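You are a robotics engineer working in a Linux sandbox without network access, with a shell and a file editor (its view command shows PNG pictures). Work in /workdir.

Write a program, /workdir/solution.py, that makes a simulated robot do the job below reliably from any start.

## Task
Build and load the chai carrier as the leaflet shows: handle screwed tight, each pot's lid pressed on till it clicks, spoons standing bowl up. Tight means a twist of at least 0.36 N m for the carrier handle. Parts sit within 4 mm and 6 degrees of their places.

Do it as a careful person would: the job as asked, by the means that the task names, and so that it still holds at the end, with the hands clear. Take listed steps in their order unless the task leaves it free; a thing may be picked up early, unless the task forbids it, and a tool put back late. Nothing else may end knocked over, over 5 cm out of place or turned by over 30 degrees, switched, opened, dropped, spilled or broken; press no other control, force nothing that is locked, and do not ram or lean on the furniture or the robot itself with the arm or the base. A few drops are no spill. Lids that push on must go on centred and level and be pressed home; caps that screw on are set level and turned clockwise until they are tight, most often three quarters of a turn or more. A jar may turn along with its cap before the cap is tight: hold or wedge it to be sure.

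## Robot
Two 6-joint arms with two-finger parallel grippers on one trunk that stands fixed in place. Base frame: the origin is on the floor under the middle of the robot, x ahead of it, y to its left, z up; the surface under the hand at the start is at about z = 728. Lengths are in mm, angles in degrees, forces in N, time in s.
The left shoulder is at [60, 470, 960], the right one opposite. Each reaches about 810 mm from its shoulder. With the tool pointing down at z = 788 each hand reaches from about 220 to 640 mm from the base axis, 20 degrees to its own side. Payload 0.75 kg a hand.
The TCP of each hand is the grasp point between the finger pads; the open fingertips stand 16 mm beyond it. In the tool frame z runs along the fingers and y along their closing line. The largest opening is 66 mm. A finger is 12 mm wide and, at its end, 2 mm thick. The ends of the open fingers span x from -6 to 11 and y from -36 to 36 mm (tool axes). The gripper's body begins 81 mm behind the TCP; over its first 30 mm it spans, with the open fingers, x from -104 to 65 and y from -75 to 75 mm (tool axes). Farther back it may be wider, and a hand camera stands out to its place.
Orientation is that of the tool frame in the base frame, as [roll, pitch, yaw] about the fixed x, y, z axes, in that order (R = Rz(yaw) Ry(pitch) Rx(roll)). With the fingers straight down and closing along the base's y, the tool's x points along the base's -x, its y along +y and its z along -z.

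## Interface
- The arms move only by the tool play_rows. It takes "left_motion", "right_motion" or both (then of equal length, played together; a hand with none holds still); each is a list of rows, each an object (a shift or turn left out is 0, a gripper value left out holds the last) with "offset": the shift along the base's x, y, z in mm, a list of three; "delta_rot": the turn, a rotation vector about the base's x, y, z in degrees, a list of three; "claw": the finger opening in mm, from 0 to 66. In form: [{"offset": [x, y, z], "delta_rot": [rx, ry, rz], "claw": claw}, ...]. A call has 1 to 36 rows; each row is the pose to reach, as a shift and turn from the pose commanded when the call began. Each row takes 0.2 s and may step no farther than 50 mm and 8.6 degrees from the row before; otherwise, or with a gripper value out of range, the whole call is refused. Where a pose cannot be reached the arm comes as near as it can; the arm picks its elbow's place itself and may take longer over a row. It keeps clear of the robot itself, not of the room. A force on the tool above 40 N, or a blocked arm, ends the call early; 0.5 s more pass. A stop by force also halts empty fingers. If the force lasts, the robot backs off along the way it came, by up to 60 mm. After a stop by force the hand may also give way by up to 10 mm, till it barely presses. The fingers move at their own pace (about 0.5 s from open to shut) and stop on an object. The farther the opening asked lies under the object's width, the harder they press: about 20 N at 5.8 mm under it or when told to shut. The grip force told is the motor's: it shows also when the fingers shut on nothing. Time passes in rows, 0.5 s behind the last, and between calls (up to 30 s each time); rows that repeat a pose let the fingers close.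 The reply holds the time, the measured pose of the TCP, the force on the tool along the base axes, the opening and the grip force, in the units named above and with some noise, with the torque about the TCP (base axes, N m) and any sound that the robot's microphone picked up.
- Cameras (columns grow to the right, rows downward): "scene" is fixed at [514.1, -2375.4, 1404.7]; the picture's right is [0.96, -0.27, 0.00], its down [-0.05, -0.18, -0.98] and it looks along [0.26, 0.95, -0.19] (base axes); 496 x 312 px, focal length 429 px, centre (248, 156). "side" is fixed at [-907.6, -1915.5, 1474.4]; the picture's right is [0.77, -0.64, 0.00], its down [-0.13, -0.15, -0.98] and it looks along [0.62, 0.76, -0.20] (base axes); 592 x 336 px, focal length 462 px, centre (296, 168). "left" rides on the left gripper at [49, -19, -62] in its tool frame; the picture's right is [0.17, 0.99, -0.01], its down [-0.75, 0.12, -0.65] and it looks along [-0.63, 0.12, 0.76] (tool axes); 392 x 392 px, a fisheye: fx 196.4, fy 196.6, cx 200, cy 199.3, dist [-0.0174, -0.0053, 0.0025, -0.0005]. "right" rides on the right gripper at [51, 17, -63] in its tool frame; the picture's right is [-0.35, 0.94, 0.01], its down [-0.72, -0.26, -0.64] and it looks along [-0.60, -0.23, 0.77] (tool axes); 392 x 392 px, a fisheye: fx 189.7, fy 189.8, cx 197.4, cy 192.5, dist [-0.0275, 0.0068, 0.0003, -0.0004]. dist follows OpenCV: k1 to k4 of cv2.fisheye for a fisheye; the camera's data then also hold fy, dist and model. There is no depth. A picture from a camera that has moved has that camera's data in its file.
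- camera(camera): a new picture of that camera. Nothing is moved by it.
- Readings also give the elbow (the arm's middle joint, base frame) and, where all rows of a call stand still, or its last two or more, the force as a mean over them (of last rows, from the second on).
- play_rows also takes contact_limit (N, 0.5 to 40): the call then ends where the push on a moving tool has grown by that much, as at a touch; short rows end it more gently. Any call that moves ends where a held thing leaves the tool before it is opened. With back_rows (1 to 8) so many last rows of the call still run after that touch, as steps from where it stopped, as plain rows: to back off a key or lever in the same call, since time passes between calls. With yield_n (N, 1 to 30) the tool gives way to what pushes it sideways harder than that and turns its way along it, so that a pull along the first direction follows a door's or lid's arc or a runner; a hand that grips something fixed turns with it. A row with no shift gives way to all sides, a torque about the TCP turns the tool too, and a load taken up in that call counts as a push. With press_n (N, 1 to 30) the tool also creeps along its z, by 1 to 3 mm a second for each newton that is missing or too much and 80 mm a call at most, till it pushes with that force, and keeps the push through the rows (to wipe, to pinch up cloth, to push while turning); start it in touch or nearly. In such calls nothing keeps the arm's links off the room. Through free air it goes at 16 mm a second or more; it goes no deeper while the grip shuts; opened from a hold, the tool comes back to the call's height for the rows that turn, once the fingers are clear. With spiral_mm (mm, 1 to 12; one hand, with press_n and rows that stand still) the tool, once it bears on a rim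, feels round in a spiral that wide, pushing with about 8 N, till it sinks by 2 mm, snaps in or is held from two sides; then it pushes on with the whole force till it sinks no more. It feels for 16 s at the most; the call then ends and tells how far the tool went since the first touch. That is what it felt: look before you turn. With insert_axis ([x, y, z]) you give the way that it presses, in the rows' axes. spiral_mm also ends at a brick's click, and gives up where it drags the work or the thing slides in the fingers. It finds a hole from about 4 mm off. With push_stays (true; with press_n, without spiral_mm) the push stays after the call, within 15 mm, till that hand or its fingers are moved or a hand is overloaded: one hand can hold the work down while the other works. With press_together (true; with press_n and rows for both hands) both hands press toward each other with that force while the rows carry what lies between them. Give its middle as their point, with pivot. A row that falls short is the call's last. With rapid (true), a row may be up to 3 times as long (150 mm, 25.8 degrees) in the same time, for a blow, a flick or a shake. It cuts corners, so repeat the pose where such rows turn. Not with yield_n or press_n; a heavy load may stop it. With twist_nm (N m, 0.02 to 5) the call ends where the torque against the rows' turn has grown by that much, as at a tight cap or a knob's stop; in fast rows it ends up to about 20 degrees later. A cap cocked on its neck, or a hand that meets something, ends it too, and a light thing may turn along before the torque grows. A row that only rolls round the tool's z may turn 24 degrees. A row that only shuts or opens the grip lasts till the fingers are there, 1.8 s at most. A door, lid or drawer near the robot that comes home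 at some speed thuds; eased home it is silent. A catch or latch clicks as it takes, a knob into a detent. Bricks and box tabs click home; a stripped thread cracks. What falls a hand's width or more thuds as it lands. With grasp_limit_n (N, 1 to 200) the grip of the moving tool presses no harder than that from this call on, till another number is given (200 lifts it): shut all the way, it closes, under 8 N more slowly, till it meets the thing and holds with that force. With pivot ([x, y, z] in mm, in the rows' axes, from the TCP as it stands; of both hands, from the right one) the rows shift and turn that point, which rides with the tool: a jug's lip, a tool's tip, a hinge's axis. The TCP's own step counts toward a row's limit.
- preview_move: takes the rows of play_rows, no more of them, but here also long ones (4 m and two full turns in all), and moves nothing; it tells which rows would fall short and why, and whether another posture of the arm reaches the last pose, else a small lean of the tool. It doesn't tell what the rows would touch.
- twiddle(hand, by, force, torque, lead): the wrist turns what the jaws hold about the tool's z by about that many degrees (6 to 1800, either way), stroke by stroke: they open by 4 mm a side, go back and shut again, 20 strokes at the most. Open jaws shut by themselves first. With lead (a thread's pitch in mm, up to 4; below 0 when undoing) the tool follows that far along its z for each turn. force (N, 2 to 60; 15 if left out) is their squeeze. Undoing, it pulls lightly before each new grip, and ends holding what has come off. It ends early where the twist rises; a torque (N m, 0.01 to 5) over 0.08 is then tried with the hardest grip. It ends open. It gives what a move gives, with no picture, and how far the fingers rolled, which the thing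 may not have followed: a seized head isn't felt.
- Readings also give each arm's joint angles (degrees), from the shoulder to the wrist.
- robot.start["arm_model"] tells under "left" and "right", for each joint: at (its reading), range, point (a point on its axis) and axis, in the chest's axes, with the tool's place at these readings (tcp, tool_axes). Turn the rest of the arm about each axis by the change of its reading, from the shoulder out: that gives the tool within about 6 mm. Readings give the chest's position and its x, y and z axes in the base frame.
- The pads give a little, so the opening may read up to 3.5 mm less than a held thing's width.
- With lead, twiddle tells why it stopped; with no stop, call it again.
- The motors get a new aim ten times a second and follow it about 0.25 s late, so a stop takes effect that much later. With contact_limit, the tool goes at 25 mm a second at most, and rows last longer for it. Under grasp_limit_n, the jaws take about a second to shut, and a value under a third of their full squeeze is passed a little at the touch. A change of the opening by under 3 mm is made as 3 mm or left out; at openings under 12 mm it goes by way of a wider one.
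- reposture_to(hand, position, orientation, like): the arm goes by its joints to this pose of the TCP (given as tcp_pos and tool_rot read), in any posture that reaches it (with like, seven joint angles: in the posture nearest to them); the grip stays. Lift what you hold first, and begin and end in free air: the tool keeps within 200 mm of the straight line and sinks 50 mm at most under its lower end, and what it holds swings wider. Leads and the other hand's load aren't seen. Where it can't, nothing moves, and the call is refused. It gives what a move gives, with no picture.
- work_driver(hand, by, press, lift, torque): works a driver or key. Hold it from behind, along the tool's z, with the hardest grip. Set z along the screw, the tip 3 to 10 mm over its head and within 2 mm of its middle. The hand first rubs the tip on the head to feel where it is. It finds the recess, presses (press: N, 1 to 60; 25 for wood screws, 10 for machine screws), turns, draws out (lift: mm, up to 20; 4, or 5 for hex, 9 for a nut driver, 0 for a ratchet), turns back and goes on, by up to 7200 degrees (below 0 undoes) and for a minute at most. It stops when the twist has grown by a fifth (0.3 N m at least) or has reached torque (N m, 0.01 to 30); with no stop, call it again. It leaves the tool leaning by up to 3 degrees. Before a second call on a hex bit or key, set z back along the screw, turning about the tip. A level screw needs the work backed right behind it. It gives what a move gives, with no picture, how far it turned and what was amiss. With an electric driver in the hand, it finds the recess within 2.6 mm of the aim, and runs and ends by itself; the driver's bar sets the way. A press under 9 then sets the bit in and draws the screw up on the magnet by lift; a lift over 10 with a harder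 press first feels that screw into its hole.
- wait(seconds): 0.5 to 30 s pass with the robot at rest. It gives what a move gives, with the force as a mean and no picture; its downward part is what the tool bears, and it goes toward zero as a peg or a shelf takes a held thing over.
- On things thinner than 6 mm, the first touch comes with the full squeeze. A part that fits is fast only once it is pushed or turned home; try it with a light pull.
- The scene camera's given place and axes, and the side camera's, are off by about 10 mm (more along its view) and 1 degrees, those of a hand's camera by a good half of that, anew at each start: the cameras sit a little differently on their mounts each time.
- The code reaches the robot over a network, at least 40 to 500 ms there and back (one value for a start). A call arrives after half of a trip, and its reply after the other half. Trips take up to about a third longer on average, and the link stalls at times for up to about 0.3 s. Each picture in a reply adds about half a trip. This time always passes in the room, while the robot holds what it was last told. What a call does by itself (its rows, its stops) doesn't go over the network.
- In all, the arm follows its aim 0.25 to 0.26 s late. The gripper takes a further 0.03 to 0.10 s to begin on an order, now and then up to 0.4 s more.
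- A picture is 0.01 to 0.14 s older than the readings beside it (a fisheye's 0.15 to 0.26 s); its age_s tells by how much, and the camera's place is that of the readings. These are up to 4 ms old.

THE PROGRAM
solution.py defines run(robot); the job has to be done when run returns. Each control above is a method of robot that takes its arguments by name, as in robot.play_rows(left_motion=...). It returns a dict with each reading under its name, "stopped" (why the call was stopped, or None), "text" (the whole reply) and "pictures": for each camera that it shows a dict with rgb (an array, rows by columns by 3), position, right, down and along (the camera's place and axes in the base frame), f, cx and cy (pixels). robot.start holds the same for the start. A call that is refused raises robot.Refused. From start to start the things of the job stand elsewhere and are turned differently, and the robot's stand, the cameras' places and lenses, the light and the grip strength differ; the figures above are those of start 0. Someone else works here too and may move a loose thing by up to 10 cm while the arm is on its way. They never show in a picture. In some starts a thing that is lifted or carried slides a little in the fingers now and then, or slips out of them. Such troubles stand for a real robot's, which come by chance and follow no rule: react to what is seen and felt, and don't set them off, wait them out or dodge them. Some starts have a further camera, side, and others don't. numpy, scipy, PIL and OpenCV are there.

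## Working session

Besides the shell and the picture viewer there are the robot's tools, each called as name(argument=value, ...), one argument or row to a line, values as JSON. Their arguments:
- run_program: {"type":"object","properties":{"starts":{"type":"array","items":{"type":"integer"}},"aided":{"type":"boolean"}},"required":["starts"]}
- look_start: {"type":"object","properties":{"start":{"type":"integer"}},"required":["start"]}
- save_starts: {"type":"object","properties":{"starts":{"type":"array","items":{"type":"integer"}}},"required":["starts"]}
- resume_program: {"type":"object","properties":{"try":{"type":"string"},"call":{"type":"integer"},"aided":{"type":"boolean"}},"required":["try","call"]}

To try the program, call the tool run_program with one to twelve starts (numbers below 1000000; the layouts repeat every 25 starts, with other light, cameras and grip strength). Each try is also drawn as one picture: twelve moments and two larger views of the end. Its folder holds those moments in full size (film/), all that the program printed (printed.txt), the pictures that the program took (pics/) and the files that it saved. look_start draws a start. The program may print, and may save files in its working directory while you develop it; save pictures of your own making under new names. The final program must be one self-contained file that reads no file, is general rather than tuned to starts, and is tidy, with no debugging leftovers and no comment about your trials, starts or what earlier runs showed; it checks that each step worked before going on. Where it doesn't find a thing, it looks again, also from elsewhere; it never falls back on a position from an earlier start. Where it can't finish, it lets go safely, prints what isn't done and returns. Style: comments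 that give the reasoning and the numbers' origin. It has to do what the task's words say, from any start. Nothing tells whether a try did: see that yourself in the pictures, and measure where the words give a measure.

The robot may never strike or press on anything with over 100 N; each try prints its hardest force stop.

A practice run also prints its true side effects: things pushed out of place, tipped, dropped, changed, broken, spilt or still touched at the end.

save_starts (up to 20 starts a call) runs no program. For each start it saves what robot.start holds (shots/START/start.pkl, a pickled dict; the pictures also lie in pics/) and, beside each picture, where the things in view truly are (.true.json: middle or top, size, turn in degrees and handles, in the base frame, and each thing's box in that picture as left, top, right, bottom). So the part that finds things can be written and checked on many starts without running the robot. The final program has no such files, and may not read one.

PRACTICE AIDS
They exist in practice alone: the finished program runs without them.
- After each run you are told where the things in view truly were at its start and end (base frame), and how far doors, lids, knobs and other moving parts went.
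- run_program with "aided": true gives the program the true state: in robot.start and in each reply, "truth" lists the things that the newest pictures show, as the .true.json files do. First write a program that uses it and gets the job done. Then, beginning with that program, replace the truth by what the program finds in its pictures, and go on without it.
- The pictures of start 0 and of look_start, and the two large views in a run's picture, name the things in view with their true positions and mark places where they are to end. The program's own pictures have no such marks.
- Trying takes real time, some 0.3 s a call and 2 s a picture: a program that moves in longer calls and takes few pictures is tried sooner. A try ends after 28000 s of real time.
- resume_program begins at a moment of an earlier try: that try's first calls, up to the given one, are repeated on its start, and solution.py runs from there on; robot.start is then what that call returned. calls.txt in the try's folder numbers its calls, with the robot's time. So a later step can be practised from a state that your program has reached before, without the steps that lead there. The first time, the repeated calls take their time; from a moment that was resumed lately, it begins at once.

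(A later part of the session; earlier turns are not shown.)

```bash
cd /workdir; cat /tmp/mock.txt; wc -l src/*; ps aux | grep mock | head
```

```text
  File "/workdir/src/70_skills.py", line 176, in hover
    seat = inv(base.pose) @ best_place(room, arm, base.pose @ seats)
  File "/workdir/src/70_skills.py", line 163, in best_place
    costs = rate(room, arm, arm.held, hold, targets, room.obstacles() if obstacles is None else obstacles)[:, 0]
  File "/workdir/src/60_plan.py", line 86, in rate
    closing = zip(finger_pieces(opening), finger_pieces(grips.widths[grips.openings == opening].min()))
IndexError: boolean index did not match indexed array along axis 0; size of axis is 22 but size of corresponding boolean axis is 1

real	0m0.585s
user	0m1.031s
sys	0m0.074s
   128 src/10_geometry.py
   218 src/20_arm.py
   229 src/30_view.py
   178 src/35_shapes.py
   140 src/40_calib.py
   184 src/45_find.py
   215 src/50_room.py
   157 src/55_survey.py
   159 src/60_plan.py
   338 src/70_skills.py
   351 src/80_job.py
    67 src/90_run.py
    87 src/dev.py
  2451 total
agent    13663  0.0  0.0   4320  2672 ?        S    07:50   0:00 grep mock
```

```bash
cd /workdir; cat src/90_run.py; cat src/80_job.py
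```

```text
def set_aside(room, arm):
    """Put what is held back where it came from, or else on any free spot."""
    thing = arm.held
    turns = ANY_TURN if thing.kind in ROUND else HALF_TURN
    spots = arm.taken_from[None]
    if thing.kind not in ("plate", "spoon"):  # these two go nowhere but on their rest or block
        spots = spots[clearance(spots, thing.shape.pieces, room.obstacles()) > 0]
        spots = np.vstack([spots, free_spots(room, thing, room.obstacles())])
    put_down(room, arm, best_place(room, arm, (spots[:, None] @ turns).reshape(-1, 4, 4)))


def set_down_here(room, arm):
    """The last resort: lower what is held till it rests on whatever is below."""
    arm.guess_command()
    arm.fix_command()
    lowest = apply(arm.pose @ arm.in_hand, arm.held.shape.corners)[:, 2].min()
    lower(arm, shift((room.table - lowest) * Z) @ arm.pose)
    release(arm)


def clear_hands(room):
    """Let go of everything without dropping it, and take the hands away."""
    for arm in sorted(room.arms, key=lambda arm: bool(arm.held and arm.held.seat is None)):
        for unload in (set_aside, set_aside, set_down_here, set_down_here):
            try:
                if arm.held and arm.held.seat is None:
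                    unload(room, arm)
                elif not room.is_parked(arm):
                    release(arm)
                room.park(arm)
                break
            except (Trouble, arm.robot.Refused) as trouble:
                print(f"While clearing the {arm.side} hand: {trouble}.")
                room.failed.append(arm.pose)


TRIES = 5


def attempt(robot, room, what, step, *args):
    """Do a step; after trouble, let go, see how things stand now, and try again."""
    for tries in range(TRIES):
        try:
            if tries and room.ground is not None:
                look_again(room, everywhere=tries > 1)
            step(room, *args)
            checkpoint(room)  #DEV
            room.failed = []
            return True
        except (Trouble, robot.Refused) as trouble:
            print(f"Trouble with {what}: {trouble}.")
            note('TROUBLE at', '>'.join(f.name for f in traceback.extract_tb(trouble.__traceback__)[1:]))  #DEV
            room.failed += [arm.pose for arm in room.arms if not room.is_parked(arm)]
            clear_hands(room)
    return False


def run(robot):
    room = Room(robot)
    steps = [("the parts found", prepare)] + STEPS
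    room, steps = resume(robot, room, steps)  #DEV
    while steps and attempt(robot, room, *steps[0]):
        steps.pop(0)
    if len(steps) > 1 and room.homes and attempt(robot, room, *steps[-1]):  # tidy up all the same
        steps.pop()
    clear_hands(room)
    print("Not done: " + "; ".join(step[0] for step in steps) + "." if steps else "The carrier is built and loaded.")
# --------------------------------------------------------------------------------------
# The job.
# --------------------------------------------------------------------------------------
CARRIER_BODY = box((-165, 165), (-77, 77), (0, PLATE_SEAT))
LOADED_CARRIER = np.vstack([SHAPES["base"].spheres, rod(40 * Z, 150 * Z, 6, 10), spheres(ring(174 * Z, 32, 16)[:, :3], 9)]
                           + [rod(hole + 30 * Z, hole + 75 * Z, 29, 15) for hole in BIG_HOLES]
                           + [rod(hole + 40 * Z, hole + 115 * Z, 12, 10) for hole in SPOON_HOLES])


def apart(a, b):
    return norm((origin(a) - origin(b))[:2])


def sink_plate(room, arm, target):
    """Lower the plate over the stud and then the pins; tells whether it got there. Where it
    lands on them it is stirred, aimed 5 mm deeper, which makes some 2 N. A harder push tips it
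    in the fingers while the hand sinks on, so only the camera can tell how far it has got."""
    plate = arm.held
    for height in (60, 36, 36, 36):
        room.travel(arm, arm.solve(shift(height * Z) @ target @ inv(arm.in_hand))[0])
        check_hold(room, arm)
        if height < 40 and lean(plate.pose) < 3:
            break
    hand = inv(level(plate.pose, origin(plate.pose)[2])) @ arm.pose  # a slight sag is left as it is
    arm.settle(shift(32 * Z) @ target @ hand, within=0.6)
    circles = [shift(radius * heading(np.arange(0, 361, 40))) for radius in (1, 1.6, 2.2, 3)]
    turns = [turn(2, angle * np.array([0.5, 1, 0, -0.5, -1])) for angle in (0.6, 1.2, 2)]
    for top, stirs in ((STUD_TOP, circles), (PIN_TOP, turns)):
        landed = top + 3 - PLATE_SEAT  # the plate is 3 mm thick
        goal = shift((landed - 5) * Z) @ target
        for stir in (*stirs, None):
            arm.move(shift(-1.5 * Z) @ goal @ hand, step=2.5)
            check_hold(room, arm)
            note('SINK', landed, (origin(arm.pose) - origin(target @ hand)), untwist(inv(target) @ plate.pose), rel('ring plate'))  #DEV
            if (origin(plate.pose) - origin(target))[2] < landed - 2:
                break
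            if stir is None or lean(plate.pose) > 10:
                arm.move(shift(36 * Z) @ target @ hand, step=5)
                return False
            arm.follow(arm.solve(goal @ stir @ hand)[0])
    arm.move(target @ hand, step=2.5)
    return True


def lift_plate(room, plan, sagging):
    """Lift the plate till its lowest edge is clear of the rest. One that is to sag is held
    lightly meanwhile, so that it does so now, with that edge on the rest, and not on the way."""
    arm, plate, loosest = plan.arm, plan.thing, 20
    grasp(room, plan)
    for _ in range(10):
        if apply(plate.pose, plate.shape.corners)[:, 2].min() < room.table + PLATE_REST + 8:
            arm.move(shift(25 * Z) @ arm.pose, step=5, grasp_limit_n=20 if sagging else 200)
        elif sagging and lean(arm.in_hand) > 180 - 34 and loosest > 8:
            loosest -= 4
            arm.grip(0, grasp_limit_n=loosest)
        else:
            break
        check_hold(room, arm)
    arm.grip(0, grasp_limit_n=200)


def fit_plate(room):
    """The held plate hides the base, so the empty hand goes there first to measure it. From
    then on the other hand's camera tells by how much the base has moved."""
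    base, plate = room.one("base"), room.one("plate")
    seats = shift(PLATE_SEAT * Z) @ HALF_TURN
    sagging = min(arm.strength() for arm in room.arms) < FIRM_GRIP
    plan = Plan(room, plate, base.pose @ seats, grips=SAGGING_GRIPS if sagging else None)
    arm, views = plan.arm, []
    find_carrier(room, arm.partner)
    watched = base.pose
    get_ready(room, plan)
    for rise in (85, 35):
        room.travel(arm, room.raised(arm, arm.solve(plan.target @ plan.end_grip)[0], rise)[-1])
        views.append(arm.look())
    if not locate_carrier(room, views, STUD_TOP * Z):
        raise Trouble("the base is not where it was")
    correction = base.pose @ inv(watched)
    note('correction', sagging, untwist(inv(watched) @ base.pose))  #DEV
    lift_plate(room, plan, sagging)
    aside = arm.q
    for aim in AIMS:
        room.travel(arm, aside)
        find_carrier(room, arm.partner)
        room.park(arm.partner)
        note('watched', untwist(inv(watched) @ base.pose), tsay('base'))  #DEV
        move_carrier(room, correction @ (base.pose if apart(base.pose, watched) > 1.5 else watched))
        target = best_place(room, arm, base.pose @ seats)
        if sink_plate(room, arm, shift(aim) @ target):
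            break
    else:
        raise Trouble("the plate does not go over the stud and the pins")
    release(arm)
    found = refit(Thing("plate", target), [arm.look()], slack=(6, 6, 6, 4, 4, 4), reaches=(10, 8, 6, 4, 3, 2))
    plate.pose, off = found.pose, untwist(inv(target) @ found.pose)
    note('INSPECT plate', found.merit, off, rel('ring plate'))  #DEV
    if found.merit < 1 or abs(off[2]) > 4.5 or norm(off[3:5]) > 2.5:  # on one pin it would lean by 3 degrees
        raise Trouble("the plate does not lie flat on the sleeve")
    plate.seat = inv(base.pose) @ target
    move_carrier(room, level(plate.pose @ inv(plate.seat), origin(base.pose)[2]))


def straight_way(start, goal, step):
    return np.array([between(start, goal, part) for part in np.linspace(0, 1, int(apart(start, goal) / step) + 2)])


def tow_way(room, goal):
    """Poses by which the carrier slides to about the goal, keeping as far as it can from
    what stands beside its way, and the least gap. Found stage by stage on a lattice."""
    line = straight_way(room.one("base").pose, goal, 8)
    side, yaw = combos(np.arange(-60, 61, 4), np.arange(-22.5, 23, 1.5))
    poses = line[:, None] @ shift(np.outer(side, X)) @ turn(2, yaw)
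    others = room.obstacles(room.carrier() + room.all("rest"))
    gaps = np.array([clearance(row, [CARRIER_BODY], others) for row in poses])
    costs = np.exp(-gaps / 4) + 0.01 * ((side / 30)**2 + (yaw / 10)**2)

    def excess(arm, points, reach):
        return np.maximum(norm((points - origin(arm.shoulder))[..., :2]) - reach, 0)

    # In the end, one hand has to stand upright over the stud, and one that reaches the spoons
    # has to get round behind the handle. The reaches follow from the arm's links.
    ends, spoons = poses[-1], room.one("block").middle
    costs[-1] = 4 * costs[-1] + 0.1 * np.min([excess(arm, origin(ends), 555) for arm in room.arms], 0) + 0.02 * np.min(
        [excess(arm, spoons, 740) + excess(arm, origin(ends @ shift([-150 * arm.sign, 58, 0])), 530) for arm in room.arms], 0)
    steps = cdist(*[np.c_[side / 4, yaw / 1.5]] * 2)
    steps = np.where(steps < 1.5, 0.004 * steps, np.inf)
    total, came = np.where((side == 0) & (yaw == 0), 0, np.inf), []
    for cost in costs[1:]:
        came.append((total + steps).argmin(1))
        total = (total + steps).min(1) + cost
    way = [total.argmin()]
    for before in came[::-1]:
        way.insert(0, before[way[0]])
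    return poses[np.arange(len(way)), way], gaps[np.arange(len(way)), way].min()


def slide_carrier(room, arm, way, hand):
    """Take the hand along with the carrier, keeping its pose in the carrier's axes."""
    q, ok = arm.solve(way @ hand)
    if not ok.all():
        raise Trouble("the carrier's way is out of reach")
    arm.follow(q[1:])
    arm.follow([2 * q[-1] - arm.q])  # the soft arm lags under the drag: go on by as much
    note('towed', untwist(inv(arm.true_pose(q[-1])) @ arm.pose), tsay('base'), tsay('handle'))  #DEV
    arm.follow([arm.q])
    move_carrier(room, level(arm.pose @ inv(hand), room.table))


def rest_spots(room, stations, spots=None):
    """Where the plate's rest may go, on the given spots or anywhere free, and what will be in
    the way there once the loaded carrier is at the stations."""
    rest = room.one("rest")
    later = np.vstack([room.obstacles(room.carrier() + [rest])]
                      + [spheres(apply(pose, LOADED_CARRIER[:, :3]), LOADED_CARRIER[:, 3]) for pose in stations])
    if spots is None:
        spots = free_spots(room, rest, later, 4)
    return (spots[:, None] @ HALF_TURN).reshape(-1, 4, 4), later


def move_rest(room, stations, spots=None):
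    spots, later = rest_spots(room, stations, spots)
    plan = Plan(room, room.one("rest"), spots, later=later)
    pick(room, plan)
    put_down(room, plan.arm, plan.target)


def bring_near(room):
    """The base stands too far off for an upright hand, so it takes the place of the rest: one
    hand holds the rest up while the other pulls the carrier by its plate."""
    base, plate = room.one("base"), room.one("plate")
    if not room.homes:
        room.wanted["rest"] = 1
        take_stock(room, [view for arm in room.arms for view in room.look_at(arm, room.centre)], patch(room.centre, 200))
        room.homes = {name: level(room.one(name).pose, room.table) for name in ("rest", "base")}
    near, far = room.homes["rest"], room.homes["base"]
    # Nearer than x = 358, a hand would not fit between the carrier and the robot's deck.
    goal = between(near, far, max(358 - origin(near)[0], 0) / (origin(far) - origin(near))[0])
    rest, (way, gap) = room.one("rest"), tow_way(room, goal)
    note('tow gap', gap)  #DEV
    if apart(way[0], way[-1]) < 25:
        return
    spots, later = rest_spots(room, way[-1:])
    others = room.obstacles(room.carrier() + [rest])
    lift, tow = min(((Plan(room, rest, spots, [arm], later),
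                      Plan(room, plate, way[-1:] @ plate.seat, [arm.partner], others, grips=WEB_GRIPS))
                     for arm in room.arms), key=lambda plans: plans[0].cost + plans[1].cost)
    pick(room, lift)
    room.park(lift.arm)
    grasp(room, tow)
    slide_carrier(room, tow.arm, way, inv(way[0]) @ tow.arm.pose)
    release(tow.arm)
    if not locate_carrier(room, [tow.arm.look()]) or apart(base.pose, way[-1]) > 25:
        raise Trouble("the carrier has not come along")
    room.park(tow.arm)
    spots, later = rest_spots(room, [base.pose])
    put_down(room, lift.arm, best_place(room, lift.arm, np.vstack([spots, [lift.target]]), later))


def pushing_hands(plate, best):
    """Poses of the shut fingers in touch with the plate's near edge: at the best spot along
    it, or else at those where the load leaves most room."""
    hands = Grips(*[([x, -84, -11], np.arange(20, 161, 10), TILTS[1:9], 16, 0, 0, abs(x - best) / 15)
                    for x in (best, 0, -85, 85)])
    for _ in range(4):
        gaps = clearance(hands.poses, finger_pieces(0), rod([-120, -74, -2], [120, -74, -2], 0, 2))
        hands.poses = shift(np.outer(gaps, Y)) @ hands.poses
    hands.poses = inv(plate.seat) @ shift(PLATE_SEAT * Z) @ hands.poses  # the plate may lie either way round
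    return hands


def push_toward(room, home):
    """Push the carrier on by 80 mm at most, along a line through its middle. A line that passes
    beside the middle steers it, as if its friction acted 130 mm out."""
    base, plate = room.one("base"), room.one("plate")
    x, y, _, _, _, yaw = untwist(inv(base.pose) @ home)
    slant = np.clip(x / y, -0.35, 0.35)  # more, and the fingers would slide along the edge
    way = base.pose @ shift(np.outer(np.linspace(-12, min(y - 4, 80), 12), [slant, 1, 0]))
    hands = pushing_hands(plate, -74 * slant + np.clip(130**2 * np.radians(yaw) / max(y, 100), -25, 25))
    plan = Plan(room, plate, way[-1:] @ plate.seat, later=room.obstacles(room.carrier()), grips=hands)
    note('PUSH', plan.arm.side, plan.cost, x, y, yaw, 180 - lean(plan.grip), bearing(axis_of(plan.grip)), origin(plan.grip))  #DEV
    if plan.cost == np.inf:
        raise Trouble("no hand can get at the carrier's edge")
    arm, hand = plan.arm, plate.seat @ plan.grip
    room.park(arm.partner)
    arm.grip(0)
    room.travel(arm, arm.solve(shift(30 * Z) @ way[0] @ hand)[0])
    arm.settle(way[0] @ hand, within=2.5, tries=2)
    slide_carrier(room, arm, way, hand)
    arm.move(base.pose @ shift([0, -25, 25]) @ hand, step=10)
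    find_carrier(room)


def put_back(room):
    """Push the carrier home, since a grip on the handle might work it loose; then bring the
    rest home. The task allows 50 mm, of which half is left for errors."""
    base, rest, homes = room.one("base"), room.one("rest"), room.homes
    for _ in range(6):
        if apply(inv(base.pose), origin(homes["base"]))[1] < 18:
            break
        way = straight_way(base.pose, homes["base"], 40)
        if clearance(way, [CARRIER_BODY], rest.spheres()).min() < 0:
            move_rest(room, [*(way @ shift(12 * X)), *(way @ shift(-12 * X)), base.pose @ shift(-50 * Y)])
        push_toward(room, homes["base"])
    if apart(base.pose, homes["base"]) > 40:
        raise Trouble("the carrier has not got back to its place")
    if apart(rest.pose, homes["rest"]) > 30:
        spots = homes["rest"] @ shift(box((0, -15, 15), (0, -15, 15), [0]))
        gaps = clearance(spots, rest.shape.pieces, room.obstacles([rest]))
        move_rest(room, [base.pose], spots[:1] if gaps[0] > 20 else spots[gaps >= min(gaps.max(), 6)])


# The task asks for 0.36 N m. The wrist's own friction reads as 0.1 more, and a margin is added.
TIGHT = 0.62
PITCH = 1.25  # an M8 thread


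def turn_bar(arm):
    """One stroke clockwise, a call at a time since a thread comes tight within a few degrees.
    Gives the twist at its end."""
    arm.follow([arm.q], effort=pushing(arm, -3 * Z))
    twist_felt = 0.0
    while twist_felt < TIGHT and arm.q[5] < 156:
        arm.play([arm.command @ turn(2, min(16 if twist_felt < 0.2 else 2.5, 160 - arm.q[5]))])
        twist_felt = arm.reply[arm.side + "_torque"][2]
        if twist_felt > .17: note('twist', arm.q[5], *feel(arm), tsay('handle'), tsay('base'))  #DEV
    arm.follow([arm.q - 0.5 * np.eye(6)[5]])
    return twist_felt


def on_bar(arm, handle):
    """The upright grip on the handle's bar that leaves the wrist most room to turn it."""
    grips = [frame(apply(handle.pose, (BAR_HEIGHT + 2) * Z), -Z, way * axis_of(handle.pose, 0)) for way in (1, -1)]
    q, ok = arm.solve(np.array(grips))
    return grips[np.where(ok & (q[:, 5] > -160), q[:, 5], np.inf).argmin()]


def stand_handle(room, handle, height, along):
    """Note how high the handle stands on the stud, and which way its bar points."""
    base = room.one("base")
    handle.seat = shift(height * Z) @ turn(2, bearing(along) - bearing(axis_of(base.pose, 0)))
    handle.pose = base.pose @ handle.seat


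def find_bar(room, arm, handle):
    """Look how the handle stands on the stud; it may have turned any way."""
    views, height = [arm.look()], origin(handle.seat)[2]
    found = max((refit(Thing("handle", handle.pose @ turn(2, yaw)), views, slack=(5, 5, 3, 1, 1, 12))
                 for yaw in range(0, 180, 9)), key=lambda found: found.merit)
    note('bar', found.merit, apply(inv(room.one("base").pose), origin(found.pose)), bearing(axis_of(found.pose, 0)), tsay('handle'))  #DEV
    record('seen', views[0].index, 'handle', found.pose)  #DEV
    if found.merit < 1:
        if height > PLATE_SEAT:  # it has not been turned yet, so it may have toppled
            handle.seat, room.in_work = None, handle
        raise Trouble("the handle is not seen on the stud")
    stand_handle(room, handle, height, axis_of(found.pose, 0))
    handle.pose = found.pose


def screw_on_handle(room):
    """One hand holds the carrier by its plate while the other turns the bar from above."""
    insert(room, "handle", THREAD_START * Z)
    handle, plate = room.one("handle"), room.one("plate")
    arm = room.nearest_arm(handle.middle)
    holder = arm.partner
    room.fixtures.append(rod(apply(handle.pose, 270 * Z), apply(handle.pose, 370 * Z), 130, 30))  # the turning hand
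    plan = Plan(room, plate, plate.pose[None], [holder], grips=WEB_GRIPS)
    room.fixtures.pop()
    grasp(room, plan)
    arm.grip(44)
    room.travel(arm, arm.solve(shift(BACK * Z) @ on_bar(arm, handle))[0])
    find_bar(room, arm, handle)
    goal = on_bar(arm, handle)
    room.travel(arm, arm.solve(shift(BACK * Z) @ goal)[0])
    for _ in range(14):  # half a turn each; the thread is about four turns long
        arm.move(goal, step=10)
        arm.settle(goal, within=1.2, tries=2)
        if not 13 < arm.grip(0) < 23:
            raise Trouble("the fingers missed the handle's bar")
        begin = arm.q[5]
        tight = turn_bar(arm) >= TIGHT
        note('stroke', arm.q[5], origin(arm.pose) - origin(goal), *feel(arm), tsay('handle'), tsay('base'))  #DEV
        goal = goal @ turn(2, arm.q[5] - begin) @ shift((arm.q[5] - begin) / 360 * PITCH * Z)
        stand_handle(room, handle, PLATE_SEAT, axis_of(goal, 0))
        arm.grip(44)
        arm.move(shift(32 * Z) @ goal, step=12)
        if tight:
            break
        arm.follow(np.linspace(arm.q, arm.q - 180 * np.eye(6)[5], 24))
        goal = goal @ turn(2, 180)
    release(holder)
    move_carrier(room, plate.pose @ inv(plate.seat))
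    if not tight:
        raise Trouble("the handle turns but does not come tight")


# The leaflet's steps. Far holes are filled before near ones, which would be in the hand's way.
POTS = (("white", 40), ("green", -40))
STEPS = [
    ("the sleeve on the stud", insert, "sleeve", TRAY_FLOOR * Z),
    ("the ring plate on the base", fit_plate),
    ("the carrier within reach", bring_near),
    ("the handle screwed on tight", screw_on_handle),
    *[(f"glass {i + 1} in its hole", insert, "glass", spot)
      for i, spot in enumerate(box((50, -50, -128), (40, -40), [TRAY_FLOOR]))],
    *[(f"the {colour} pot in its hole", insert, colour + " pot", [128, y, TRAY_FLOOR]) for colour, y in POTS],
    *[(f"the {colour} lid pressed on", insert, colour + " lid", [128, y, 66]) for colour, y in POTS],
    *[(f"the {which} spoon in its hole", insert, "spoon", [0, y, SPOON_SEAT]) for which, y in (("far", 58), ("near", -58))],
    ("the carrier and the plate's rest back in their places", put_back),
]
```

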